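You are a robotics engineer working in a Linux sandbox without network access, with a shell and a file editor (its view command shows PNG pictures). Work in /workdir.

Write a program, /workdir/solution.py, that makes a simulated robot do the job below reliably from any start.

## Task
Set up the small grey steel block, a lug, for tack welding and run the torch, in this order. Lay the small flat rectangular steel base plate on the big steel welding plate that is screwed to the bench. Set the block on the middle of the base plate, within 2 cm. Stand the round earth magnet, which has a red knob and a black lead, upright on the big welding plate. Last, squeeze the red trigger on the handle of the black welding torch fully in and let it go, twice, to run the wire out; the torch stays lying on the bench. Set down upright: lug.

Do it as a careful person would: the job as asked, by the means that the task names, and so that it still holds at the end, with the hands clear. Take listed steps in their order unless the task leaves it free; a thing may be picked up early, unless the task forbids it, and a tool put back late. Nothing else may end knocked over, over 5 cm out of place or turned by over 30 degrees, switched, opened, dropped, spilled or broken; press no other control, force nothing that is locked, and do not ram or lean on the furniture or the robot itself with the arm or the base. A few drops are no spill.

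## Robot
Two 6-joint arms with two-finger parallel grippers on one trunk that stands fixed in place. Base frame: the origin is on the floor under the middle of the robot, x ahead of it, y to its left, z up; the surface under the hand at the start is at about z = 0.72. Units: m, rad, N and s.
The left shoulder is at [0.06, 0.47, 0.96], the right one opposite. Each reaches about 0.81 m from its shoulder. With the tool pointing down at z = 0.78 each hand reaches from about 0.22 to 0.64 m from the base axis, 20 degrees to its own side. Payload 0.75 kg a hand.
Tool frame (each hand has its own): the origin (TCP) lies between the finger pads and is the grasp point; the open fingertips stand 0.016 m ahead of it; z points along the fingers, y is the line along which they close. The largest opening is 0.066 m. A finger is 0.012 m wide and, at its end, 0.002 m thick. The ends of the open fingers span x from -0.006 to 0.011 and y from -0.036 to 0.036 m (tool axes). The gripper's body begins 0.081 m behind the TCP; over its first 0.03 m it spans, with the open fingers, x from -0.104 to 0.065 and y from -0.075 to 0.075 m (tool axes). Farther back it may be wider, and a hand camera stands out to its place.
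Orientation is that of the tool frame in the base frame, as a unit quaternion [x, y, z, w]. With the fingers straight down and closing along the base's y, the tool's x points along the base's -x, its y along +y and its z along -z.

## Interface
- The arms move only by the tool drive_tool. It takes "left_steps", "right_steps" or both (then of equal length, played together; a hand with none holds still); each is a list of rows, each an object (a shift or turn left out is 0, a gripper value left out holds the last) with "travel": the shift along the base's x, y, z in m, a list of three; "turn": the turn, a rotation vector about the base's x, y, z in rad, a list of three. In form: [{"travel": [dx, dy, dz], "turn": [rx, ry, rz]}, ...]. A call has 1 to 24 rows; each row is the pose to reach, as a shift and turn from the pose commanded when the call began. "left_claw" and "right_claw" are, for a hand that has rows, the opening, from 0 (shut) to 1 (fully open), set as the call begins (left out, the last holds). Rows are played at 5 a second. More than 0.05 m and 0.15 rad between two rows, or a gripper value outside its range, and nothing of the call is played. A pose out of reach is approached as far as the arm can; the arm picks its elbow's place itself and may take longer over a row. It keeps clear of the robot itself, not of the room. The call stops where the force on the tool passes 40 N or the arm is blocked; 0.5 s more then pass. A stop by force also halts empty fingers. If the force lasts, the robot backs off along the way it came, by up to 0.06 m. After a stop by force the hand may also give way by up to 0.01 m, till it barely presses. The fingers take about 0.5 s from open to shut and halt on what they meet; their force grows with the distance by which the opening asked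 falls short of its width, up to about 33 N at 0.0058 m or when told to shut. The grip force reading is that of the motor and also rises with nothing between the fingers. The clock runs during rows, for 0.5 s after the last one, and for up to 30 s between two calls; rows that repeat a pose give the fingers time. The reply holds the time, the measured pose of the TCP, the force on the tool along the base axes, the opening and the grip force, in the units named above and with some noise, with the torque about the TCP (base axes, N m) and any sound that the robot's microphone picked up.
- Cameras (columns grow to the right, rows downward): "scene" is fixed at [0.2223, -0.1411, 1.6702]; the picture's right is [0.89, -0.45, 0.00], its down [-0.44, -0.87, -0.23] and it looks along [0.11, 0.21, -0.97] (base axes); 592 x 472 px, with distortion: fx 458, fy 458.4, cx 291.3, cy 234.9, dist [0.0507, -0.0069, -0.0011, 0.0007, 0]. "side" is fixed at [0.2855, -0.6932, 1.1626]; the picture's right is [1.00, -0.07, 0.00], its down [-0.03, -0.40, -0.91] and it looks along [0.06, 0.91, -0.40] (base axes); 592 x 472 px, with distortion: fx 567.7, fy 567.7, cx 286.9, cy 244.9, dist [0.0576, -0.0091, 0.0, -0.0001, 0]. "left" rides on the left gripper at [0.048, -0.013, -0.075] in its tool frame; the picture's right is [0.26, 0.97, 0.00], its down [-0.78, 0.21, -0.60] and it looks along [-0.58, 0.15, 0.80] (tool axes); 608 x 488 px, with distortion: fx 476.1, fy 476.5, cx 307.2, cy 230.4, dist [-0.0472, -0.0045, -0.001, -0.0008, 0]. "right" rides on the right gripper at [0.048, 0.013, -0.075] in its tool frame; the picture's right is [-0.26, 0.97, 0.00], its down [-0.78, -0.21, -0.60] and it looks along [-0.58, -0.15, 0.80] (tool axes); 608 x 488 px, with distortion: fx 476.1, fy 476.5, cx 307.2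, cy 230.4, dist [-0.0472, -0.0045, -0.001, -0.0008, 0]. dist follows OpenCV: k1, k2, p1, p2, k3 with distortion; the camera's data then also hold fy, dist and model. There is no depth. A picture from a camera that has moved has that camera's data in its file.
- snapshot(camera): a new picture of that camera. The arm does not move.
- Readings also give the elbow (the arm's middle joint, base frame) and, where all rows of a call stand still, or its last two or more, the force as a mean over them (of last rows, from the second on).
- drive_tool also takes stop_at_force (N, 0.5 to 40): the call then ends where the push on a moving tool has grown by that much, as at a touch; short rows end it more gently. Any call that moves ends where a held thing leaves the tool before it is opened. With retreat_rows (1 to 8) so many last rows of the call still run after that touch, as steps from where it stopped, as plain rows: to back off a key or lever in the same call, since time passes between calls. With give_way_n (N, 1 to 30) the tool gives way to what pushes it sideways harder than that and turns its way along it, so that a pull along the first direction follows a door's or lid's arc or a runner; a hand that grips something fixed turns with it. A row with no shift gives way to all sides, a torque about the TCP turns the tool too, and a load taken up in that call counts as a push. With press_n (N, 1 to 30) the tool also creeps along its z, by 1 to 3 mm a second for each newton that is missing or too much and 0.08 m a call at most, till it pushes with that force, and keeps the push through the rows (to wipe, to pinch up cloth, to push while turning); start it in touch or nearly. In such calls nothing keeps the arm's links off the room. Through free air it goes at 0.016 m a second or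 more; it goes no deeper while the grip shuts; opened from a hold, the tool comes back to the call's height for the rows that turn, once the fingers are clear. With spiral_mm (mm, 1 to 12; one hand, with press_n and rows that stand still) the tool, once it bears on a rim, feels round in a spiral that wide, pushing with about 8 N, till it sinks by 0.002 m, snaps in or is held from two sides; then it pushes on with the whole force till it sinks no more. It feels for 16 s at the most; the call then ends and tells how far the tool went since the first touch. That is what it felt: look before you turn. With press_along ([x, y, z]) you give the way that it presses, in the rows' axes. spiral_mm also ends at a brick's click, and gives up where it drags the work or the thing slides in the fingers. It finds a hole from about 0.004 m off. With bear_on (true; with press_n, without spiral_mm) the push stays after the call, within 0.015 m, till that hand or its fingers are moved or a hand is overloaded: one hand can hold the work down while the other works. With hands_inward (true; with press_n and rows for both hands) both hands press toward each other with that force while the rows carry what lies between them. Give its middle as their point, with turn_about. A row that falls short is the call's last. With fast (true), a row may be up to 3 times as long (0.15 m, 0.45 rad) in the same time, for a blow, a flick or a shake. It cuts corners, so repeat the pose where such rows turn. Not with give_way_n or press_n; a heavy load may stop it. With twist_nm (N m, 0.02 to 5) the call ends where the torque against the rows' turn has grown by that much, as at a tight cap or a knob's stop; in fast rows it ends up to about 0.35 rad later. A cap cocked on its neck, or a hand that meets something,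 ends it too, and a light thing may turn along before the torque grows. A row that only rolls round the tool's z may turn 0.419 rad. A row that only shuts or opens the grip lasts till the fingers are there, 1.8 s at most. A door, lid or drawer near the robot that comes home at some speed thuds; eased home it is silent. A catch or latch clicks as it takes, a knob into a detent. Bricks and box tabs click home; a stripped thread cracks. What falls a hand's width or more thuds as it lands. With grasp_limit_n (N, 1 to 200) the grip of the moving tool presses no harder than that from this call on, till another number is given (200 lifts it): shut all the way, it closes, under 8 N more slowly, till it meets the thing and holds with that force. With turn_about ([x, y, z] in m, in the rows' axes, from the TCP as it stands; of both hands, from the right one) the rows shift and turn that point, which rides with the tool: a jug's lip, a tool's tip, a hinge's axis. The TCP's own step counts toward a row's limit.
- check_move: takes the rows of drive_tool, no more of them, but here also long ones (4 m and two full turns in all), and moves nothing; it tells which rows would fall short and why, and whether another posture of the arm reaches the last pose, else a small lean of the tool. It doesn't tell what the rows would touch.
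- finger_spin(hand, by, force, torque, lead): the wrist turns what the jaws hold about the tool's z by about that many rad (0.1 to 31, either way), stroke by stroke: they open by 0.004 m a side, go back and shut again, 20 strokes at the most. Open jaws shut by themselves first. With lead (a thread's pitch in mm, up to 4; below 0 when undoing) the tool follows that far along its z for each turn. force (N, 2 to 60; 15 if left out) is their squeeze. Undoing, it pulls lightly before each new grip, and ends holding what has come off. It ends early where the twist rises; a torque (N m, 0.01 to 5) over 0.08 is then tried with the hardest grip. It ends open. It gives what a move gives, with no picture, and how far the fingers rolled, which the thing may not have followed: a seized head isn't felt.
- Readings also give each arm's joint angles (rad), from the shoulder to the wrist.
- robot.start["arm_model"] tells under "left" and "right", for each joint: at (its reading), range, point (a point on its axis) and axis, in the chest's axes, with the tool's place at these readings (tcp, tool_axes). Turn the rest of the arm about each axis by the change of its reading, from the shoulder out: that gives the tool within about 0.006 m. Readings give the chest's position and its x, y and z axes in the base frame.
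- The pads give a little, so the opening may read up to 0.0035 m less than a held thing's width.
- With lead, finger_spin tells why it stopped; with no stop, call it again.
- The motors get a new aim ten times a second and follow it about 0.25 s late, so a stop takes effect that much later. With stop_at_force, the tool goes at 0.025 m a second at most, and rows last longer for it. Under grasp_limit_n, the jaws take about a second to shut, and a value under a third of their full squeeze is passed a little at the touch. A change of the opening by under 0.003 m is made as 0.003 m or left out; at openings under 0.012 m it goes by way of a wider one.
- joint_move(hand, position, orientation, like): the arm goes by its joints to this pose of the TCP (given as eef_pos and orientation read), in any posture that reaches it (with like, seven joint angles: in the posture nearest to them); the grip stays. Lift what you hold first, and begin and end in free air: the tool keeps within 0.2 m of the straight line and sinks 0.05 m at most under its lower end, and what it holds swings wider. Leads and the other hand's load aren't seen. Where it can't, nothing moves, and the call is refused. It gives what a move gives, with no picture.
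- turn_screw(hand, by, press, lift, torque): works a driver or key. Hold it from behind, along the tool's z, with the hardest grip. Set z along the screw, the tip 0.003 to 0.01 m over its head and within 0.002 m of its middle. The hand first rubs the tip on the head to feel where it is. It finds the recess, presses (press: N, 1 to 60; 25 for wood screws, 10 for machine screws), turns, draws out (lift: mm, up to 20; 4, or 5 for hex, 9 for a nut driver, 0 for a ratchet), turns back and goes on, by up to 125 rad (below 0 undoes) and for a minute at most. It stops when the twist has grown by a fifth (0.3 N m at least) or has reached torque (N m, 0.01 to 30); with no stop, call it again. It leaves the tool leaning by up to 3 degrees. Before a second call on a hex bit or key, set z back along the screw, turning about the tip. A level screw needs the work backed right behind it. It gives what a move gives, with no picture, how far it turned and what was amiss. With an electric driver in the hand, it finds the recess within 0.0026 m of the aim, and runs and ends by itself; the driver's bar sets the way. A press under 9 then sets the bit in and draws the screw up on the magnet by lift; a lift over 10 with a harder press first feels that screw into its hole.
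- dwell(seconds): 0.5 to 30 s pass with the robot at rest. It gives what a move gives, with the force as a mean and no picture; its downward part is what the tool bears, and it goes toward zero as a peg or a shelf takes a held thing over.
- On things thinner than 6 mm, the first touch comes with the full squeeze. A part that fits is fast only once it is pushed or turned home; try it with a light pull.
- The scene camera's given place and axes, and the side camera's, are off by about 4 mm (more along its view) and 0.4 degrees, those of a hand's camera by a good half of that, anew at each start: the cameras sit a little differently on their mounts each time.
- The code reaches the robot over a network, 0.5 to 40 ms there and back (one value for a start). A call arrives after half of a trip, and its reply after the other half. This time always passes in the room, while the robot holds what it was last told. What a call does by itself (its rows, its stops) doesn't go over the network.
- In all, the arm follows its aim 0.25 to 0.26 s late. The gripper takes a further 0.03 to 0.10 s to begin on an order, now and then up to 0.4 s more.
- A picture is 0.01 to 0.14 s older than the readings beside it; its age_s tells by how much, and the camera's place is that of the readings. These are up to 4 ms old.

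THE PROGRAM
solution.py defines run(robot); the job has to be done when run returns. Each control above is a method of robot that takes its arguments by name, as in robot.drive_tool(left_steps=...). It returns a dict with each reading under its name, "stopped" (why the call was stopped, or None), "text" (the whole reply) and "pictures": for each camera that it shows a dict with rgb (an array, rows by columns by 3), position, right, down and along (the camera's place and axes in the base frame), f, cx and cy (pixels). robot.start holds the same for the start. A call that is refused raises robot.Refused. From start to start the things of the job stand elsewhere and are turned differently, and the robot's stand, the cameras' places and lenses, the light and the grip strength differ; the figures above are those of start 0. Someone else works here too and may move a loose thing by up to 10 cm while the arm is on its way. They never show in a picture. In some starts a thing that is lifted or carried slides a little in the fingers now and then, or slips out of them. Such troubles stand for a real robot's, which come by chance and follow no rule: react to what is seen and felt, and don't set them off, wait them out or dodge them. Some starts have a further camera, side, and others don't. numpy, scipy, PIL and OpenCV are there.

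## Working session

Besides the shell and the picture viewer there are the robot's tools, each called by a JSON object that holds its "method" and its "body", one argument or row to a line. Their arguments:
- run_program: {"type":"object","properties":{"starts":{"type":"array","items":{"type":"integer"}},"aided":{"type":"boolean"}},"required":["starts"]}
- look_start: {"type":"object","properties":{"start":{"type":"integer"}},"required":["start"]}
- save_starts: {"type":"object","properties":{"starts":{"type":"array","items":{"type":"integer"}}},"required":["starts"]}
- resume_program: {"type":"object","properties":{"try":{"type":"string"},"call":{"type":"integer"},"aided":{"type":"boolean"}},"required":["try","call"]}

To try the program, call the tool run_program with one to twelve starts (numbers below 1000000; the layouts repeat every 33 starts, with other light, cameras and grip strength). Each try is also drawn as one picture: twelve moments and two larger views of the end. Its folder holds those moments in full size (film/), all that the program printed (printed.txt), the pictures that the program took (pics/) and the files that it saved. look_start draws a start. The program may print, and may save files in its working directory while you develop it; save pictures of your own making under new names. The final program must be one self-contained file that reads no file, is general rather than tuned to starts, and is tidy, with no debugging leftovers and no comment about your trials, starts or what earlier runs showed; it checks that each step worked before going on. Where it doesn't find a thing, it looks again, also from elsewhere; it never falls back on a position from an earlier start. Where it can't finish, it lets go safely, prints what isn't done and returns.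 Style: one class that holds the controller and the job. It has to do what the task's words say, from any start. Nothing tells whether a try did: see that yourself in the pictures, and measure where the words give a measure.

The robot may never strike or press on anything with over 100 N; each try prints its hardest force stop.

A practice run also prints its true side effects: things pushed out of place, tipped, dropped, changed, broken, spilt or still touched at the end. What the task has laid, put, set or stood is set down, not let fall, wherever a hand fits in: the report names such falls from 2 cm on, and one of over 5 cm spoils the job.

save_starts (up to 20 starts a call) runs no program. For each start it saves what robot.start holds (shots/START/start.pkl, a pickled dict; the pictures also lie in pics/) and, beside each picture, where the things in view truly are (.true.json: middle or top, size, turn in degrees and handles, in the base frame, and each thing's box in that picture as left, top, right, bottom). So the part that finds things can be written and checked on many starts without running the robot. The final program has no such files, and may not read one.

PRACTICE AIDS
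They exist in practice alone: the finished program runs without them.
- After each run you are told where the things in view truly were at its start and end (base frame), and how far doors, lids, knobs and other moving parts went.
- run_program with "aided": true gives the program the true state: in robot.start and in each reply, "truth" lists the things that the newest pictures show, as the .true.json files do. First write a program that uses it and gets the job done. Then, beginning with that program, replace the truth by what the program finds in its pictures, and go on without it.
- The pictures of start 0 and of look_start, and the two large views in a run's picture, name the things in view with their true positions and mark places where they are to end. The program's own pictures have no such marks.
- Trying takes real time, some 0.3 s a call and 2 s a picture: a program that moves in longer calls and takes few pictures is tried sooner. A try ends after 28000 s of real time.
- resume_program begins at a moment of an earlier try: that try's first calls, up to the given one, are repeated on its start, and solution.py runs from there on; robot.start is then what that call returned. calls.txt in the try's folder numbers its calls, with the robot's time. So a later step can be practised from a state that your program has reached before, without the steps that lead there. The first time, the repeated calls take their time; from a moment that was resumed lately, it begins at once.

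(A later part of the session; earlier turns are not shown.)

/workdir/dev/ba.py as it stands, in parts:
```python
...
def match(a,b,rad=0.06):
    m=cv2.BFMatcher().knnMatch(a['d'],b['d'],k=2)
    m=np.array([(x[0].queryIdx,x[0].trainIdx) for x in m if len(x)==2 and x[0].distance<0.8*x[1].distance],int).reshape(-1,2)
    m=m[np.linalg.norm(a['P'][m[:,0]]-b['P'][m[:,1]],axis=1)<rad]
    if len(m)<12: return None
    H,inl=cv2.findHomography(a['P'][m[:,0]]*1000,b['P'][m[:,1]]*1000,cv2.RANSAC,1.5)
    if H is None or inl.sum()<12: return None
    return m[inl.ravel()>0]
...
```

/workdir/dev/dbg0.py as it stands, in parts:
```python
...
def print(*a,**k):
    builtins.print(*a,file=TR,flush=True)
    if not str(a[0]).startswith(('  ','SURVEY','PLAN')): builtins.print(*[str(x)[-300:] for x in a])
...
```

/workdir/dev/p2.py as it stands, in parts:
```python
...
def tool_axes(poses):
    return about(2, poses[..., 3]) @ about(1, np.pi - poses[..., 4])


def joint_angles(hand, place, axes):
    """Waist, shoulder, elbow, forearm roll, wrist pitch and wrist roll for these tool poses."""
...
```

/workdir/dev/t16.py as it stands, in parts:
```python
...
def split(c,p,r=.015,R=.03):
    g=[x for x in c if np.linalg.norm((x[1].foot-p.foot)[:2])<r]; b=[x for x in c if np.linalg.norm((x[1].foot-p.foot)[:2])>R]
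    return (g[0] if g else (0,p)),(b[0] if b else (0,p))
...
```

{"method": "run_program", "body": {
  "starts": [21,17,3,16,2,13]
}}

```text
start 21: the program ran to its end; ended at 358 s after 177 calls; force stops 16, the hardest at 40 N; side effects: none; picture: runs/011_start21/film.png
truly, at the start (base frame, m): steel base plate middle [0.24, 0.15, 0.724], turned 18.0 degrees; welding plate top [0.55, 0.29, 0.732], turned -90.0 degrees; steel lug middle [0.337, 0.284, 0.735], turned 69.0 degrees; steel base plate top top [0.24, 0.15, 0.728], turned 18.0 degrees; earth magnet middle [0.55, 0.046, 0.743], turned -10.0 degrees; torch trigger middle [0.444, -0.156, 0.735], slid to -0.0 (shut 0.0, open 0.005); pliers middle [0.552, 0.527, 0.728], turned 5.0 degrees; welding torch middle [0.435, -0.136, 0.735], turned -90.0 degrees; drive wheel middle [0.65, -0.115, 0.85], turned to 0.0 degrees (shut 0.0, open 360.0); bench grinder start button middle [0.572, -0.199, 0.765], slid to -0.0 (shut 0.0, open 0.005); wire brush middle [0.535, 0.615, 0.74], turned 0.0 degrees; angle iron offcut middle [0.775, 0.2, 0.735], turned -96.0 degrees; bench grinder stop button middle [0.572, -0.243, 0.765], slid to -0.0 (shut 0.0, open 0.005)
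truly, at the end (base frame, m): steel base plate middle [0.488, 0.361, 0.736], turned 28.0 degrees; welding plate top [0.55, 0.29, 0.732], turned -90.0 degrees; steel lug middle [0.488, 0.36, 0.755], turned 67.0 degrees; steel base plate top top [0.488, 0.361, 0.74], turned 28.0 degrees; earth magnet middle [0.513, 0.107, 0.755], turned -16.0 degrees; torch trigger middle [0.444, -0.156, 0.735], slid to -0.0 (shut 0.0, open 0.005)
truly, parts that move: torch trigger slides from 0 (shut) to 5 (open) mm: -0 at the start, -0 to -0 on the way, -0 at the end; drive wheel turns from 0 (shut) to 360 (open) degrees: 0 at the start, 0 to 0 on the way, 0 at the end; bench grinder start button slides from 0 (shut) to 5 (open) mm: -0 at the start, -0 to -0 on the way, -0 at the end; bench grinder stop button slides from 0 (shut) to 5 (open) mm: -0 at the start, -0 to -0 on the way, -0 at the end
mit at 40 N (the readings are from after the stop); the commanded pose is now the measured one.
Setback: the left hand stopped in row 7 (left hand): the held thing left the tool; the commanded pose is now the measured one.
Setback: the left hand stopped in row 4 (left hand): the force on the tool passed its limit at 40 N (the readings are from after the stop); the commanded pose is now the measured one.
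Setback: the left hand stopped in row 7 (left hand): the force on the tool passed its limit at 40 N (the readings are from after the stop); the commanded pose is now the measured one.
Setback: the left hand stopped in row 7 (left hand): the force on the tool passed its limit at 40 N (the readings are from after the stop); the commanded pose is now the measured one.
Setback: the left hand stopped in row 5 (left hand): the force on the tool passed its limit at 40 N (the readings are from after the stop); the commanded pose is now the measured one.
Setback: the left hand stopped in row 3 (left hand): the force on the tool passed its limit at 40 N (the readings are from after the stop); the commanded pose is now the measured one.
Setback: the left hand stopped in row 3 (left hand): the force on the tool passed its limit at 40 N (the readings are from after the stop); the commanded pose is now the measured one.
Setback: the left hand stopped in row 4 (left hand): the force on the tool passed its limit at 40 N (the readings are from after the stop); the commanded pose is now the measured one.
Setback: the left hand stopped in row 5 (left hand): the force on the tool passed its limit at 40 N (the readings are from after the stop); the commanded pose is now the measured one.
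Setback: the left hand stopped in row 6 (left hand): the force on the tool passed its limit at 40 N (the readings are from after the stop); the commanded pose is now the measured one.
Setback: the left hand stopped in row 5 (left hand): the force on the tool passed its limit at 40 N (the readings are from after the stop); the commanded pose is now the measured one.
Setback: the left hand stopped in row 7 (left hand): the force on the tool passed its limit at 40 N (the readings are from after the stop); the commanded pose is now the measured one.
Setback: the left hand stopped in row 6 (left hand): the held thing left the tool; the commanded pose is now the measured one.
Not done: standing the earth magnet on the welding plate; squeezing the torch's trigger twice.
real 504 calls 177 clock 357.8

start 17: the program ran to its end; ended at 323 s after 147 calls; force stops 0; side effects: none; picture: runs/011_start17/film.png
truly, at the start (base frame, m): steel base plate middle [0.242, -0.116, 0.724], turned 61.0 degrees; welding plate top [0.55, 0.24, 0.732], turned -90.0 degrees; steel lug middle [0.32, 0.253, 0.735], turned -107.0 degrees; steel base plate top top [0.242, -0.116, 0.728], turned 61.0 degrees; earth magnet middle [0.526, -0.107, 0.743], turned -97.0 degrees; torch trigger middle [0.444, -0.207, 0.735], slid to -0.0 (shut 0.0, open 0.005); welding torch middle [0.435, -0.186, 0.735], turned -90.0 degrees; drive wheel middle [0.65, -0.165, 0.85], turned to 0.0 degrees (shut 0.0, open 360.0); bench grinder start button middle [0.572, -0.249, 0.765], slid to -0.0 (shut 0.0, open 0.005); bench grinder stop button middle [0.572, -0.293, 0.765], slid to -0.0 (shut 0.0, open 0.005); earth lead middle [0.552, -0.34, 0.727]; pliers middle [0.552, 0.477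, 0.728], turned 5.0 degrees; quench pot middle [0.785, -0.075, 0.773], turned -90.0 degrees; welder power switch middle [0.529, -0.556, 0.841], turned to 90.0 degrees (shut 0.0, open 90.0)
truly, at the end (base frame, m): steel base plate middle [0.503, 0.317, 0.736], turned -40.0 degrees; welding plate top [0.55, 0.24, 0.732], turned -90.0 degrees; steel lug middle [0.51, 0.316, 0.755], turned -110.0 degrees; steel base plate top top [0.503, 0.317, 0.74], turned -40.0 degrees; earth magnet middle [0.458, 0.118, 0.755], turned -57.0 degrees; torch trigger middle [0.44, -0.207, 0.735], slid to -0.0 (shut 0.0, open 0.005)
truly, parts that move: torch trigger slides from 0 (shut) to 5 (open) mm: -0 at the start, -0 to 5.1 on the way, -0 at the end; drive wheel turns from 0 (shut) to 360 (open) degrees: 0 at the start, 0 to 0 on the way, 0 at the end; bench grinder start button slides from 0 (shut) to 5 (open) mm: -0 at the start, -0 to -0 on the way, -0 at the end; bench grinder stop button slides from 0 (shut) to 5 (open) mm: -0 at the start, -0 to -0 on the way, -0 at the end; welder power switch turns from 0 (shut) to 90 (open) degrees: 90 at the start, 90 to 90 on the way, 90 at the end
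The job is done.
real 461 calls 147 clock 322.8

start 3: the program ran to its end; ended at 490 s after 179 calls; force stops 20, the hardest at 40 N; side effects: none; picture: runs/011_start3/film.png
truly, at the start (base frame, m): steel base plate middle [0.248, -0.032, 0.724], turned -63.0 degrees; welding plate top [0.55, 0.29, 0.732], turned -90.0 degrees; steel lug middle [0.389, 0.283, 0.735], turned 132.0 degrees; steel base plate top top [0.248, -0.032, 0.728], turned -63.0 degrees; earth magnet middle [0.567, 0.048, 0.743], turned -34.0 degrees; torch trigger middle [0.444, -0.156, 0.735], slid to -0.0 (shut 0.0, open 0.005); welding torch middle [0.435, -0.136, 0.735], turned -90.0 degrees; bench grinder start button middle [0.572, -0.199, 0.765], slid to -0.0 (shut 0.0, open 0.005); drive wheel middle [0.65, -0.115, 0.85], turned to 0.0 degrees (shut 0.0, open 360.0); bench grinder stop button middle [0.572, -0.243, 0.765], slid to -0.0 (shut 0.0, open 0.005); earth lead middle [0.568, -0.302, 0.727]
truly, at the end (base frame, m): steel base plate middle [0.486, 0.361, 0.736], turned -59.0 degrees; welding plate top [0.55, 0.29, 0.732], turned -90.0 degrees; steel lug middle [0.484, 0.367, 0.755], turned 131.0 degrees; steel base plate top top [0.486, 0.361, 0.74], turned -59.0 degrees; earth magnet middle [0.567, 0.048, 0.743], turned -34.0 degrees; torch trigger middle [0.444, -0.156, 0.735], slid to -0.0 (shut 0.0, open 0.005); drive wheel middle [0.65, -0.115, 0.85], turned to 0.0 degrees (shut 0.0, open 360.0); welding torch middle [0.435, -0.136, 0.735], turned -90.0 degrees; bench grinder start button middle [0.572, -0.199, 0.765], slid to -0.0 (shut 0.0, open 0.005)
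truly, parts that move: torch trigger slides from 0 (shut) to 5 (open) mm: -0 at the start, -0 to -0 on the way, -0 at the end; bench grinder start button slides from 0 (shut) to 5 (open) mm: -0 at the start, -0 to -0 on the way, -0 at the end; drive wheel turns from 0 (shut) to 360 (open) degrees: 0 at the start, 0 to 0 on the way, 0 at the end; bench grinder stop button slides from 0 (shut) to 5 (open) mm: -0 at the start, -0 to -0 on the way, -0 at the end
ped in row 15 (left hand): the force on the tool passed its limit at 40 N (the readings are from after the stop); the commanded pose is now the measured one.
Setback: the left hand stopped in row 24 (left hand): the force on the tool passed its limit at 40 N (the readings are from after the stop); the commanded pose is now the measured one.
Setback: the left hand stopped in row 21 (left hand): the force on the tool passed its limit at 40 N (the readings are from after the stop); the commanded pose is now the measured one.
Setback: the left hand stopped in row 20 (left hand): the force on the tool passed its limit at 40 N (the readings are from after the stop); the commanded pose is now the measured one.
Setback: the left hand stopped in row 5 (left hand): the force on the tool passed its limit at 40 N (the readings are from after the stop); the commanded pose is now the measured one.
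Setback: the left hand stopped in row 17 (left hand): the force on the tool passed its limit at 40 N (the readings are from after the stop); the commanded pose is now the measured one.
Setback: the left hand stopped in row 18 (left hand): the force on the tool passed its limit at 40 N (the readings are from after the stop); the commanded pose is now the measured one.
Setback: the left hand stopped in row 7 (left hand): the force on the tool passed its limit at 40 N (the readings are from after the stop); the commanded pose is now the measured one.
Setback: the left hand stopped in row 6 (left hand): the force on the tool passed its limit at 40 N (the readings are from after the stop); the commanded pose is now the measured one.
Setback: the left hand stopped in row 6 (left hand): the force on the tool passed its limit at 40 N (the readings are from after the stop); the commanded pose is now the measured one.
Setback: the left hand stopped in row 24 (left hand): the force on the tool passed its limit at 40 N (the readings are from after the stop); the commanded pose is now the measured one.
Setback: the left hand stopped in row 12 (left hand): the force on the tool passed its limit at 40 N (the readings are from after the stop); the commanded pose is now the measured one.
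Setback: the left hand stopped in row 17 (left hand): the force on the tool passed its limit at 40 N (the readings are from after the stop); the commanded pose is now the measured one.
Not done: standing the earth magnet on the welding plate; squeezing the torch's trigger twice.
real 507 calls 179 clock 490.3

start 16: the program ran to its end; ended at 776 s after 295 calls; force stops 11, the hardest at 40 N; side effects: none; picture: runs/011_start16/film.png
truly, at the start (base frame, m): steel base plate middle [0.286, 0.053, 0.724], turned -86.0 degrees; welding plate top [0.65, 0.24, 0.732], turned -90.0 degrees; steel lug middle [0.427, 0.246, 0.735], turned 153.0 degrees; steel base plate top top [0.286, 0.053, 0.728], turned -86.0 degrees; earth magnet middle [0.624, -0.145, 0.743], turned -90.0 degrees; torch trigger middle [0.544, -0.207, 0.735], slid to -0.0 (shut 0.0, open 0.005); welding torch middle [0.535, -0.186, 0.735], turned -90.0 degrees
truly, at the end (base frame, m): steel base plate middle [0.594, 0.337, 0.736], turned -91.0 degrees; welding plate top [0.65, 0.24, 0.732], turned -90.0 degrees; steel lug middle [0.593, 0.338, 0.755], turned 150.0 degrees; steel base plate top top [0.594, 0.337, 0.74], turned -91.0 degrees; earth magnet middle [0.659, -0.094, 0.743], turned -92.0 degrees; torch trigger middle [0.544, -0.207, 0.735], slid to -0.0 (shut 0.0, open 0.005)
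truly, parts that move: torch trigger slides from 0 (shut) to 5 (open) mm: -0 at the start, -0 to -0 on the way, -0 at the end; bench grinder start button slides from 0 (shut) to 5 (open) mm: -0 at the start, -0 to -0 on the way, -0 at the end; bench grinder stop button slides from 0 (shut) to 5 (open) mm: -0 at the start, -0 to -0 on the way, -0 at the end; drive wheel turns from 0 (shut) to 360 (open) degrees: 0 at the start, 0 to 0 on the way, 0 at the end; welder power switch turns from 0 (shut) to 90 (open) degrees: 90 at the start, 90 to 90 on the way, 90 at the end
Setback: the right hand stopped in row 3 (right hand): the force on the tool passed its limit at 40 N (the readings are from after the stop); the commanded pose is now the measured one.
Setback: the right hand stopped in row 4 (right hand): the force on the tool passed its limit at 40 N (the readings are from after the stop); the commanded pose is now the measured one.
Setback: the fingers shut to 0.0376 m.
Setback: the right hand stopped in row 3 (right hand): the force on the tool passed its limit at 40 N (the readings are from after the stop); the commanded pose is now the measured one.
Setback: the right hand stopped in row 2 (right hand): the force on the tool passed its limit at 40 N (the readings are from after the stop); the commanded pose is now the measured one.
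Setback: the right hand stopped in row 6 (right hand): the force on the tool passed its limit at 40 N (the readings are from after the stop); the commanded pose is now the measured one.
Setback: the right hand stopped in row 8 (right hand): the force on the tool passed its limit at 40 N (the readings are from after the stop); the commanded pose is now the measured one.
Setback: the right hand stopped in row 3 (right hand): the force on the tool passed its limit at 40 N (the readings are from after the stop); the commanded pose is now the measured one.
Setback: the right hand stopped in row 6 (right hand): the force on the tool passed its limit at 40 N (the readings are from after the stop); the commanded pose is now the measured one.
Setback: the right hand stopped in row 4 (right hand): the force on the tool passed its limit at 40 N (the readings are from after the stop); the commanded pose is now the measured one.
Setback: the right hand stopped in row 3 (right hand): the force on the tool passed its limit at 40 N (the readings are from after the stop); the commanded pose is now the measured one.
Setback: the right hand stopped in row 4 (right hand): the force on the tool passed its limit at 40 N (the readings are from after the stop); the commanded pose is now the measured one.
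Setback: no hand can get at the earth magnet.
Setback: no hand can get at the earth magnet.
Setback: no hand can get at the earth magnet.
Setback: no hand can get at the earth magnet.
Setback: no hand can get at the earth magnet.
Setback: no hand can get at the earth magnet.
Not done: standing the earth magnet on the welding plate; squeezing the torch's trigger twice.
real 1063 calls 295 clock 776.4

start 2: the program ran to its end; ended at 495 s after 226 calls; force stops 4, the hardest at 40 N; side effects: none; picture: runs/011_start2/film.png
truly, at the start (base frame, m): steel base plate middle [0.274, 0.011, 0.724], turned 63.0 degrees; welding plate top [0.65, 0.24, 0.732], turned -90.0 degrees; steel lug middle [0.475, 0.136, 0.735], turned -140.0 degrees; steel base plate top top [0.274, 0.011, 0.728], turned 63.0 degrees; earth magnet middle [0.639, -0.097, 0.743], turned -10.0 degrees; torch trigger middle [0.544, -0.206, 0.735], slid to -0.0 (shut 0.0, open 0.005); welding torch middle [0.535, -0.186, 0.735], turned -90.0 degrees; bench grinder start button middle [0.672, -0.249, 0.765], slid to -0.0 (shut 0.0, open 0.005); drive wheel middle [0.75, -0.165, 0.85], turned to 0.0 degrees (shut 0.0, open 360.0); earth lead middle [0.648, -0.276, 0.731]; bench grinder stop button middle [0.672, -0.293, 0.765], slid to -0.0 (shut 0.0, open 0.005)
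truly, at the end (base frame, m): steel base plate middle [0.579, 0.31, 0.736], turned 96.0 degrees; welding plate top [0.65, 0.24, 0.732], turned -90.0 degrees; steel lug middle [0.585, 0.303, 0.755], turned -144.0 degrees; steel base plate top top [0.579, 0.31, 0.74], turned 96.0 degrees; earth magnet middle [0.56, 0.136, 0.755], turned -30.0 degrees; torch trigger middle [0.538, -0.207, 0.735], slid to -0.0 (shut 0.0, open 0.005)
truly, parts that move: torch trigger slides from 0 (shut) to 5 (open) mm: -0 at the start, -0 to 5 on the way, -0 at the end; bench grinder start button slides from 0 (shut) to 5 (open) mm: -0 at the start, -0 to -0 on the way, -0 at the end; drive wheel turns from 0 (shut) to 360 (open) degrees: 0 at the start, 0 to 0 on the way, 0 at the end; bench grinder stop button slides from 0 (shut) to 5 (open) mm: -0 at the start, -0 to -0 on the way, -0 at the end; bench scale tare button slides from 0 (shut) to 2 (open) mm: -0 at the start, -0 to -0 on the way, -0 at the end; welder power switch turns from 0 (shut) to 90 (open) degrees: 90 at the start, 90 to 90 on the way, 90 at the end; current dial turns from -60 (shut) to 60 (open) degrees: 0 at the start, 0 to 0 on the way, 0 at the end
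Setback: the right hand stopped in row 3 (right hand): the force on the tool passed its limit at 40 N (the readings are from after the stop); the commanded pose is now the measured one.
Setback: the right hand stopped in row 9 (right hand): the force on the tool passed its limit at 40 N (the readings are from after the stop); the commanded pose is now the measured one.
Setback: the right hand stopped in row 2 (right hand): the force on the tool passed its limit at 40 N (the readings are from after the stop); the commanded pose is now the measured one.
Setback: the right hand stopped in row 6 (right hand): the force on the tool passed its limit at 40 N (the readings are from after the stop); the commanded pose is now the measured one.
The job is done.
real 667 calls 226 clock 494.6

start 13: the program ran to its end; ended at 296 s after 136 calls; force stops 0; side effects: none; picture: runs/011_start13/film.png
truly, at the start (base frame, m): steel base plate middle [0.285, -0.126, 0.724], turned -15.0 degrees; welding plate top [0.55, 0.24, 0.732], turned -90.0 degrees; steel lug middle [0.345, 0.262, 0.735], turned -109.0 degrees; steel base plate top top [0.285, -0.126, 0.728], turned -15.0 degrees; earth magnet middle [0.553, 0.005, 0.743], turned 6.0 degrees; torch trigger middle [0.444, -0.207, 0.735], slid to -0.0 (shut 0.0, open 0.005); welding torch middle [0.435, -0.186, 0.735], turned -90.0 degrees; drive wheel middle [0.65, -0.165, 0.85], turned to 0.0 degrees (shut 0.0, open 360.0); bench grinder start button middle [0.572, -0.249, 0.765], slid to -0.0 (shut 0.0, open 0.005); bench grinder stop button middle [0.572, -0.293, 0.765], slid to -0.0 (shut 0.0, open 0.005); earth lead middle [0.577, -0.324, 0.727]
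truly, at the end (base frame, m): steel base plate middle [0.496, 0.32, 0.736], turned -10.0 degrees; welding plate top [0.55, 0.24, 0.732], turned -90.0 degrees; steel lug middle [0.499, 0.324, 0.755], turned -109.0 degrees; steel base plate top top [0.496, 0.32, 0.74], turned -10.0 degrees; earth magnet middle [0.502, 0.116, 0.755], turned -14.0 degrees; torch trigger middle [0.443, -0.206, 0.735], slid to -0.0 (shut 0.0, open 0.005)
truly, parts that move: torch trigger slides from 0 (shut) to 5 (open) mm: -0 at the start, -0 to 5.1 on the way, -0 at the end; drive wheel turns from 0 (shut) to 360 (open) degrees: 0 at the start, 0 to 0 on the way, 0 at the end; bench grinder start button slides from 0 (shut) to 5 (open) mm: -0 at the start, -0 to -0 on the way, -0 at the end; bench grinder stop button slides from 0 (shut) to 5 (open) mm: -0 at the start, -0 to -0 on the way, -0 at the end; bench scale tare button slides from 0 (shut) to 2 (open) mm: -0 at the start, -0 to -0 on the way, -0 at the end
Setback: the hand does not see the thing as it was.
The job is done.
real 428 calls 136 clock 296.3
```

```bash
cd /workdir/runs; f=011_start3/trace.txt; n=$(grep -n "PLAN earth" $f | head -1 | cut -d: -f1); sed -n "$n,+32p" $f | grep -v SURVEY | cut -c1-190; echo; grep -B1 "^Setback" $f | grep -v "^--" | grep -v Setback | cut -c1-150 | tail -12; echo; f=011_start21/trace.txt; n=$(grep -n "PLAN earth" $f | head -1 | cut -d: -f1); sed -n "$n,+24p" $f | grep -v SURVEY | cut -c1-190
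```

```text
PLAN earth magnet left cost 1.3 turn 120 lean -30 goal (546.4,161.8,732) -10.0
  #89 t182.7 l to (546.9,76.0,845.3) 120.0 -30.0 err [  1.3 115.6  -7.3] [-71.3   6.5] F[-29.  12.  -1.] w65.5 [17.8  5.8]
Setback: the left hand stopped in row 3 (left hand): the force on the tool passed its limit at 40 N (the readings are from after the stop); the commanded pose is now the measured one.
  #90 fingers 1.0 w 65.5 grip 0.0 at (548.2,191.4,838.7) 48.7 -23.4 None
  #91 t186.6 l to (563.9,209.3,893.8) 48.7 -23.4 err [-16.7 -15.5 -66.5] [-0.6 -0.5] F[-8.  3. -0.] w65.5 [17.8  5.8]
Setback: the left hand stopped in row 10 (left hand): the force on the tool passed its limit at 40 N (the readings are from after the stop); the commanded pose is now the measured one.
  #92 fingers 1.0 w 65.5 grip 0.0 at (547.3,193.8,827.3) 48.0 -23.8 None
  #93 t190.1 l to (563.5,211.8,882.2) 48.0 -23.8 err [-17.1 -17.4 -63.1] [-0.3 -0.4] F[15. -6.  0.] w65.5 [17.8  5.8]
Setback: the left hand stopped in row 9 (left hand): the force on the tool passed its limit at 40 N (the readings are from after the stop); the commanded pose is now the measured one.
  #94 fingers 1.0 w 65.5 grip 0.1 at (546.3,194.4,818.9) 47.8 -24.2 None
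  #95 t193.4 l to (562.9,212.7,873.6) 47.8 -24.2 err [-17.5 -15.9 -61.1] [ 0.  -0.5] F[-18.   8.  -0.] w65.5 [17.8  5.8]
Setback: the left hand stopped in row 8 (left hand): the force on the tool passed its limit at 40 N (the readings are from after the stop); the commanded pose is now the measured one.
  #96 fingers 1.0 w 65.5 grip 0.1 at (545.3,196.8,812.4) 47.8 -24.7 None
  #97 t197.1 l to (562.2,215.4,866.9) 47.8 -24.7 err [-16.7 -15.9 -57.1] [-0.1 -0.3] F[-24.  10.   0.] w65.5 [17.8  5.8]
Setback: the left hand stopped in row 10 (left hand): the force on the tool passed its limit at 40 N (the readings are from after the stop); the commanded pose is now the measured one.
  #98 fingers 1.0 w 65.5 grip 0.0 at (546.0,199.3,811.3) 47.7 -25.1 None
  #99 t200.3 l to (563.1,218.1,865.6) 47.7 -25.1 err [-17.9 -16.5 -58.9] [-0.2 -0.3] F[-17.   6.   1.] w65.5 [17.8  5.8]
Setback: the left hand stopped in row 8 (left hand): the force on the tool passed its limit at 40 N (the readings are from after the stop); the commanded pose is now the measured one.
  #100 fingers 1.0 w 65.5 grip 0.0 at (545.3,201.6,806.8) 47.4 -25.3 None
  #102 t209.9 l to (562.7,220.5,861.0) 47.4 -25.3 err [ 1.1  0.2 -2.6] [ 0.2 -0.2] F[-34.  10.  -2.] w65.5 [14.8  2.6]
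  #103 t212.3 l to (0.0,210.0,970.0) -103.1 0.0 err [ 561.8   10.7 -125.7] [150.6 -24.7] F[-27.   8.  -2.] w65.5 [14.8  2.6]
Setback: the left hand stopped in row 9 (left hand): the force on the tool passed its limit at 40 N (the readings are from after the stop); the commanded pose is now the measured one.
  #104 fingers 1.0 w 65.5 grip 0.0 at (562.0,220.6,844.6) 47.5 -24.7 None
  #107 t225.6 l to (579.0,239.1,899.1) 47.5 -24.7 err [ -4.8  -3.4 -11.5] [-0.   0.1] F[ 1. -1. -2.] w65.5 [14.8  2.6]
  #109 t234.5 l to (0.0,210.0,970.0) -103.1 0.0 err [553.8  11.7 -92.7] [146.2 -24.6] F[-9.  4. -0.] w65.5 [14.8  2.6]
Setback: the left hand stopped in row 15 (left hand): the force on the tool passed its limit at 40 N (the readings are from after the stop); the commanded pose is now the measured one.
  #110 fingers 1.0 w 65.5 grip 0.0 at (553.9,221.7,877.3) 43.2 -24.6 None
  #112 t245.8 l to (572.1,238.8,931.8) 43.2 -24.6 err [ -9.4   3.3 -10.9] [ 0.6 -0.3] F[ 4. -2. -7.] w65.5 [14.8  2.6]
  #114 t256.9 l to (0.0,210.0,970.0) -103.1 0.0 err [538.9   9.4 -46. ] [140.6 -24.3] F[-27.  10.  -6.] w65.5 [14.8  2.6]
Setback: the left hand stopped in row 24 (left hand): the force on the tool passed its limit at 40 N (the readings are from after the stop); the commanded pose is now the measured one.
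  #115 fingers 1.0 w 65.5 grip 0.2 at (539.0,219.4,924.3) 37.4 -24.2 None
  #117 t268.0 l to (558.5,234.3,979.0) 37.4 -24.2 err [-16.3   6.3 -14.7] [ 0.3 -0.1] F[ 5. -2. -7.] w65.5 [14.8  2.6]
  #119 t278.3 l to (0.0,210.0,970.0) -103.1 0.0 err [517.5   7.9  -4.7] [134.5 -23.8] F[-5.  2. -1.] w65.5 [14.8  2.6]

  #114 t256.9 l to (0.0,210.0,970.0) -103.1 0.0 err [538.9   9.4 -46. ] [140.6 -24.3] F[-27.  10.  -6.] w65.5 [14.8  2.6]
  #119 t278.3 l to (0.0,210.0,970.0) -103.1 0.0 err [517.5   7.9  -4.7] [134.5 -23.8] F[-5.  2. -1.] w65.5 [14.8  2.6]
  #124 t300.1 l to (0.0,210.0,970.0) -103.1 0.0 err [495.6   8.1  32.1] [128.8 -23.4] F[-15.   6.  -6.] w65.5 [14.8  2.6]
  #130 t320.6 l to (0.0,210.0,970.0) -103.1 0.0 err [477.4   9.6  63.8] [124.6 -22.8] F[19. -9. 10.] w65.5 [14.8  2.6]
  #135 t337.3 l to (0.0,210.0,970.0) -103.1 0.0 err [472.9  17.1  72.7] [123.2 -24.5] F[14. -6.  8.] w65.5 [14.8  2.6]
  #154 t406.3 l to (554.0,56.6,847.9) 160.0 -30.0 err [-42.2  15.   22.2] [37.3 13.2] F[-4.  5. -3.] w65.5 [14.8  2.6]
  #156 t409.4 l to (495.2,66.4,927.8) -162.7 -16.8 err [ 13.3   5.8 -60.9] [-0.1  0.7] F[ 3. -4.  2.] w65.5 [14.8  2.6]
  #159 t416.4 l to (0.0,210.0,970.0) -103.1 0.0 err [ 493.5 -144.8  -58.6] [-59.8 -15.7] F[ 13. -15.   5.] w65.5 [21.   2.6]
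  #162 t424.7 l to (0.0,210.0,970.0) -103.1 0.0 err [ 475.4 -152.1   -5.8] [-59.4 -15.3] F[ 14. -19.   8.] w65.5 [20.4  2.6]
  #168 t448.6 l to (0.0,210.0,970.0) -103.1 0.0 err [ 427.5 -161.    45.1] [-56.7 -14.5] F[-17.  22. -11.] w65.5 [20.4  2.6]
  #173 t468.4 l to (0.0,210.0,970.0) -103.1 0.0 err [ 405.2 -161.6   70. ] [-55.8 -14. ] F[-12.  16. -10.] w65.5 [20.4  2.6]
  #179 t490.3 l to (0.0,210.0,970.0) -103.1 0.0 err [ 374.3 -160.3   93.6] [-54.  -13.4] F[-5.  6. -6.] w65.5 [20.4  2.6]

PLAN earth magnet left cost 1.0 turn 120 lean -30 goal (546.2,162.6,732) -10.0
  #54 t117.5 l to (528.2,73.1,845.3) 120.0 -30.0 err [ 3.3  4.  -6.4] [-0.1  2.8] F[-9.  7.  3.] w66.0 [16.7  2.6]
  #55 sight (0.05, 0.05, 0.046) (541.8,49.5,720) 0.0 -> (545.1,49.9,720) 0.0  share 1.00 tilt [-0.  -0.8 -0. ] rise 3.0 mount 1.00
  #56 t119.2 l to (530.1,75.9,799.9) 120.0 -30.0 err [ 0.6 -0.6  2.7] [0.4 0.3] F[ 4. -2.  6.] w66.0 [16.7  4.7]
  #57 sight (0.05, 0.05, 0.046) (545.1,49.9,720) 0.0 -> (546.2,49.7,720) -0.0  share 0.90 tilt [ 0.7 -1.1 -0. ] rise 2.6 mount 1.00
  #58 t120.7 l to (534.2,70.4,789.5) 120.0 -30.0 err [-2.4  0.4 -2. ] [-0.1 -0. ] F[-12.   8.   5.] w66.0 [16.7  7.9]
  #59 t121.8 l to (534.2,70.4,789.5) 120.0 -30.0 err [ 0.7  1.6 -1.8] [0.2 0.2] F[-17.  12.   4.] w66.0 [16.7  7.9]
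  #60 t124.2 l to (543.0,55.3,759.2) 120.0 -30.0 err [-1.1 -0.7  1.7] [-0.2  0.1] F[-17.  12.   5.] w66.0 [16.7  7.9]
  #61 fingers 0.0 w 31.2 grip 29.0 at (542.1,54.4,760.8) 119.9 -30.0 None
  #62 t127.2 l to (542.1,54.4,790.8) 119.9 -30.0 err [ -3.8   3.1 -18.4] [-0.1  1.5] F[ 19. -13. -13.] w31.2 [16.7  7.9]
  #63 t128.5 l to (542.1,54.4,790.8) 119.9 -30.0 err [-1.5 -0.8 -3.6] [-0.1  0.4] F[  0.  -1. -12.] w31.2 [16.7  7.9]
  #64 t131.8 l to (544.0,168.6,801.2) 110.0 -30.0 err [ 2.1 -1.9 11.2] [-0.1 -1.5] F[ 16. -10. -11.] w31.2 [16.7  7.9]
  #65 t132.9 l to (544.0,168.6,793.2) 110.0 -30.0 err [1.  0.5 6.7] [-0.  -0.5] F[-5.  2.  2.] w31.2 [16.7  7.9]
  #66 t134.1 l to (544.0,168.6,793.2) 110.0 -30.0 err [ 1.  -1.7  1.6] [ 0.  -0.1] F[-16.   6.   2.] w31.2 [16.7  7.9]
  #67 t136.1 l to (544.0,168.6,775.2) 110.0 -30.0 err [-3.  -0.3 -0.4] [-0.  -0.1] F[-6.  1.  0.] w31.2 touch
Setback: the left hand stopped in row 5 (left hand): the force on the tool passed its limit at 40 N (the readings are from after the stop); the commanded pose is now the measured one.
  #68 t140.4 l to (542.1,54.4,810.8) 119.9 -30.0 err [-0.2  4.  -9.4] [0.  1.3] F[-20.  16.   1.] w31.2 [16.7  7.9]
  #69 t142.4 l to (542.1,54.4,764.8) 119.9 -30.0 err [-0.5  1.5  0.1] [-0.1  0.1] F[ 2. -1.  3.] w31.2 touch
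  #70 t143.5 l to (542.1,54.4,759.8) 119.9 -30.0 err [0.1 0.9 1.8] [-0.1 -0.2] F[-4.  4.  3.] w31.2 touch
  #71 t144.6 l to (542.1,54.4,754.8) 119.9 -30.0 err [ 1.1 -0.8  6.7] [-0.  -0.6] F[-12.  10.   6.] w31.2 touch
  #72 t145.7 l to (542.1,54.4,756.8) 119.9 -30.0 err [ 1.3 -1.4  5.7] [-0.1 -0.6] F[ 2. -2. -4.] w31.2 touch
  #73 fingers 1.0 w 66.0 grip 0.1 at (543.8,52.9,763.1) 119.6 -30.5 None
  #74 t150.1 l to (528.8,79.4,814.7) 119.6 -30.5 err [ 0.6 -1.7 -1.1] [ 0.4 -0.1] F[ 17. -13.  -8.] w66.0 [16.7  7.9]
  #76 t159.0 l to (0.0,210.0,970.0) -103.1 0.0 err [ 6.4 -2.3 18.1] [-0.8 -3.2] F[ -2. -11.  -1.] w66.0 [16.7  7.9]
```

View /workdir/runs/011_start3/film.png

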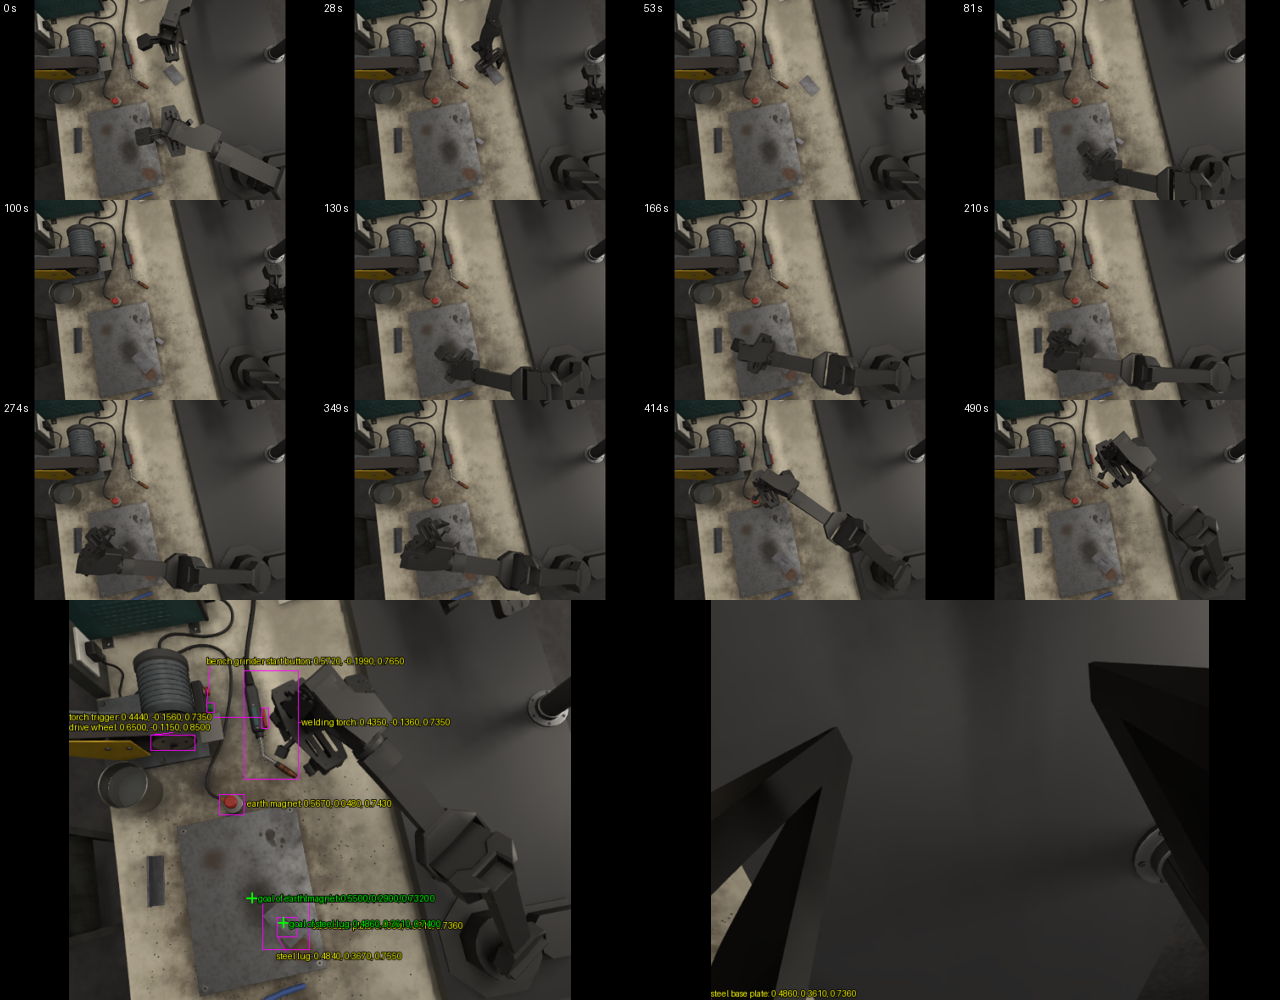

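```bash
cd /workdir/dev; cat > t29.py <<'E'
import re,glob,sys
exec(''.join(open(f).read() for f in ('p1.py','p1b.py','p2.py')))
np.set_printoptions(suppress=True,precision=2,linewidth=200)
rows=[]
for f in sorted(glob.glob('/workdir/runs/'+sys.argv[1]+'*/trace.txt')):
    L=open(f).read().split('\n')
    for i,l in enumerate(L):
        m=re.match(r'  #(\d+) t[\d.]+ (\w) to \(([^)]*)\) (\S+) (\S+) err \[([^]]*)\] \[([^]]*)\] F\[([^]]*)\] w(\S+) (.*)',l)
        if not m: continue
        h='left' if m[2]=='l' else 'right'; g=np.r_[np.array(eval(m[3]))/1000,np.radians([float(m[4]),float(m[5])])]
        p=g+np.r_[np.array(m[6].split(),float)/1000,np.radians(np.array(m[7].split(),float))]
        q=joint_angles(h,p[:3],tool_axes(p)); qg=joint_angles(h,g[:3],tool_axes(g)); F=np.array(m[8].split(),float)
        stop='force on' in L[i+1]
        rows.append((q[2],np.linalg.norm(F),stop))
        if stop and 'start3/' not in f: print(f.split('/')[-2],m[1],h[0],'elbow',round(q[2],2),'goal',round(qg[2],2),'sh',round(q[1],2),'pitch',round(q[4],2),F,'w',m[9],'touch' in m[10],re.search(r'row \d+',L[i+1])[0],g[:3]*1000,np.degrees(g[3:]))
r=np.array(rows)
for lo in np.r_[np.arange(.3,1.5,.1),1.5,2]:
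    k=(r[:,0]>=lo)&(r[:,0]<lo+(.1 if lo<1.45 else .5))
    if k.any(): print(f'{lo:.1f} n {k.sum()} stops {r[k,2].sum():.0f} F50 {np.median(r[k,1]):.0f} F90 {np.percentile(r[k,1],90):.0f} max {r[k,1].max():.0f}')
E
python t29.py 011
```

```text
011_start16 66 r elbow 0.92 goal 0.92 sh -0.43 pitch 0.53 [-3. -2. -0.] w 31.5 False row 3 [ 626.4 -129.   809.5] [10.1 40.2]
011_start16 93 r elbow 0.7 goal 0.69 sh -0.31 pitch 0.74 [-22. -17.   2.] w 31.5 False row 4 [ 637.3 -116.7  811.3] [-0.1 40.4]
011_start16 142 r elbow 0.66 goal 0.65 sh -0.23 pitch 0.64 [-7. -5.  1.] w 31.2 False row 3 [ 656.5 -105.3  797.5] [-0.  50.9]
011_start16 144 r elbow 0.67 goal 0.63 sh -0.25 pitch 0.66 [-16. -14.   2.] w 31.2 True row 2 [ 656.5 -105.3  771.5] [-0.  50.9]
011_start16 146 r elbow 0.66 goal 0.66 sh -0.26 pitch 0.69 [-2. -1. -2.] w 31.2 True row 6 [ 652.  -105.3  781.6] [-0.  49.7]
011_start16 147 r elbow 0.7 goal 0.68 sh -0.29 pitch 0.67 [-1.  1. -1.] w 31.2 False row 8 [ 648.2 -105.4  831.9] [-0.2 48.4]
011_start16 151 r elbow 0.69 goal 0.65 sh -0.28 pitch 0.69 [-18. -15.   2.] w 31.2 True row 3 [ 648.8 -105.5  791.5] [-1.8 49.3]
011_start16 152 r elbow 0.74 goal 0.71 sh -0.32 pitch 0.67 [-9. -8.  2.] w 31.5 False row 6 [ 639.6 -105.6  841. ] [-0.3 46.3]
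011_start16 180 r elbow 0.77 goal 1.46 sh -0.29 pitch 0.51 [-10.  -9.   1.] w 31.5 False row 4 [368.  -20.4 807.9] [10. 50.]
011_start16 211 r elbow 0.72 goal 1.36 sh -0.27 pitch 0.5 [-10.  -9.  -0.] w 31.2 False row 3 [398.1   9.3 792.9] [20. 50.]
011_start16 244 r elbow 0.68 goal 0.67 sh -0.24 pitch 0.51 [-6. -6.  0.] w 31.5 False row 4 [651.2 -81.8 789.9] [10.2 49.7]
011_start2 126 r elbow 0.65 goal 0.66 sh -0.26 pitch 0.65 [-22. -15.   3.] w 30.6 False row 3 [ 644.4 -104.1  792.9] [ 9.8 39.9]
011_start2 127 r elbow 0.67 goal 0.66 sh -0.28 pitch 0.64 [ 9.  7. -2.] w 30.6 False row 9 [ 644.4 -104.1  812.9] [ 9.8 39.9]
011_start2 129 r elbow 0.66 goal 0.65 sh -0.3 pitch 0.71 [-20. -16.   1.] w 30.6 True row 2 [ 638.2 -108.6  769.5] [ 9.2 37. ]
011_start2 130 r elbow 0.67 goal 0.68 sh -0.3 pitch 0.72 [ 5.  5. -1.] w 30.6 False row 6 [ 636.1 -110.7  816.9] [ 9.8 36.4]
011_start21 67 l elbow 1.24 goal 1.23 sh -0.59 pitch 0.63 [-6.  1.  0.] w 31.2 True row 5 [544.  168.6 775.2] [110. -30.]
011_start21 111 l elbow 1.02 goal 1.03 sh -0.52 pitch 0.76 [ 1. -0.  1.] w 31.2 False row 3 [527.2 101.5 804.5] [-39.8  20. ]
011_start21 112 l elbow 1.01 goal 1.02 sh -0.52 pitch 0.79 [ 0. -0. -2.] w 31.2 False row 7 [527.2 101.5 824.5] [-39.8  20. ]
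011_start21 113 l elbow 0.99 goal 1.0 sh -0.52 pitch 0.85 [ 0.  1. -0.] w 31.2 False row 7 [522.7 105.1 827. ] [-40.   17.7]
011_start21 114 l elbow 0.98 goal 0.99 sh -0.52 pitch 0.89 [-0.  0. -2.] w 31.2 False row 6 [520.5 106.6 828.6] [-40.   16.5]
011_start21 134 l elbow 1.01 goal 1.02 sh -0.51 pitch 0.77 [-1.  1. -2.] w 31.2 False row 4 [526.6  99.6 804.2] [-40.1  19.8]
011_start21 135 l elbow 1.0 goal 1.01 sh -0.52 pitch 0.81 [-2.  1. -2.] w 31.2 False row 7 [526.6  99.6 824.2] [-40.1  19.8]
011_start21 136 l elbow 0.98 goal 0.99 sh -0.51 pitch 0.86 [ 0.  0. -1.] w 31.2 False row 7 [521.  104.  825.7] [-40.   17.2]
011_start21 137 l elbow 0.97 goal 0.98 sh -0.52 pitch 0.89 [ 0.  1. -2.] w 31.2 False row 5 [518.6 106.1 827.8] [-40.5  15.7]
011_start21 139 l elbow 0.96 goal 0.98 sh -0.53 pitch 0.96 [-16.  13.  -2.] w 31.0 True row 3 [515.4 108.7 785.4] [-40.2  13.7]
011_start21 142 l elbow 1.0 goal 0.98 sh -0.54 pitch 0.88 [-7.  6. -2.] w 31.2 True row 3 [513.4 110.  782.1] [-40.3  12.8]
011_start21 167 l elbow 1.09 goal 1.1 sh -0.55 pitch 0.73 [ 3. -3.  2.] w 31.2 False row 4 [517.3 108.  803. ] [-39.6  19.7]
011_start21 168 l elbow 1.08 goal 1.09 sh -0.55 pitch 0.76 [ 1. -1. -0.] w 31.2 False row 5 [517.3 108.  823. ] [-39.6  19.7]
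011_start21 169 l elbow 1.06 goal 1.07 sh -0.55 pitch 0.82 [ 4. -2.  3.] w 31.2 False row 6 [511.7 112.4 825.4] [-39.8  17. ]
011_start21 170 l elbow 1.06 goal 1.06 sh -0.55 pitch 0.84 [ 2. -0. -1.] w 31.2 False row 5 [510.3 113.3 826.5] [-39.8  16.1]
011_start21 171 l elbow 1.03 goal 1.04 sh -0.56 pitch 0.92 [ 6. -6.  5.] w 28.8 False row 7 [506.7 116.9 831.2] [-39.9  13.7]
0.3 n 14 stops 10 F50 24 F90 35 max 38
0.4 n 1 stops 1 F50 28 F90 28 max 28
0.5 n 10 stops 9 F50 17 F90 27 max 31
0.6 n 64 stops 9 F50 20 F90 27 max 33
0.7 n 34 stops 5 F50 20 F90 28 max 33
0.8 n 28 stops 0 F50 17 F90 24 max 29
0.9 n 84 stops 6 F50 13 F90 25 max 32
1.0 n 88 stops 10 F50 14 F90 23 max 31
1.1 n 35 stops 0 F50 19 F90 22 max 36
1.2 n 41 stops 1 F50 17 F90 20 max 22
1.3 n 65 stops 0 F50 13 F90 20 max 28
1.4 n 26 stops 0 F50 16 F90 17 max 23
1.5 n 168 stops 0 F50 13 F90 16 max 33
```

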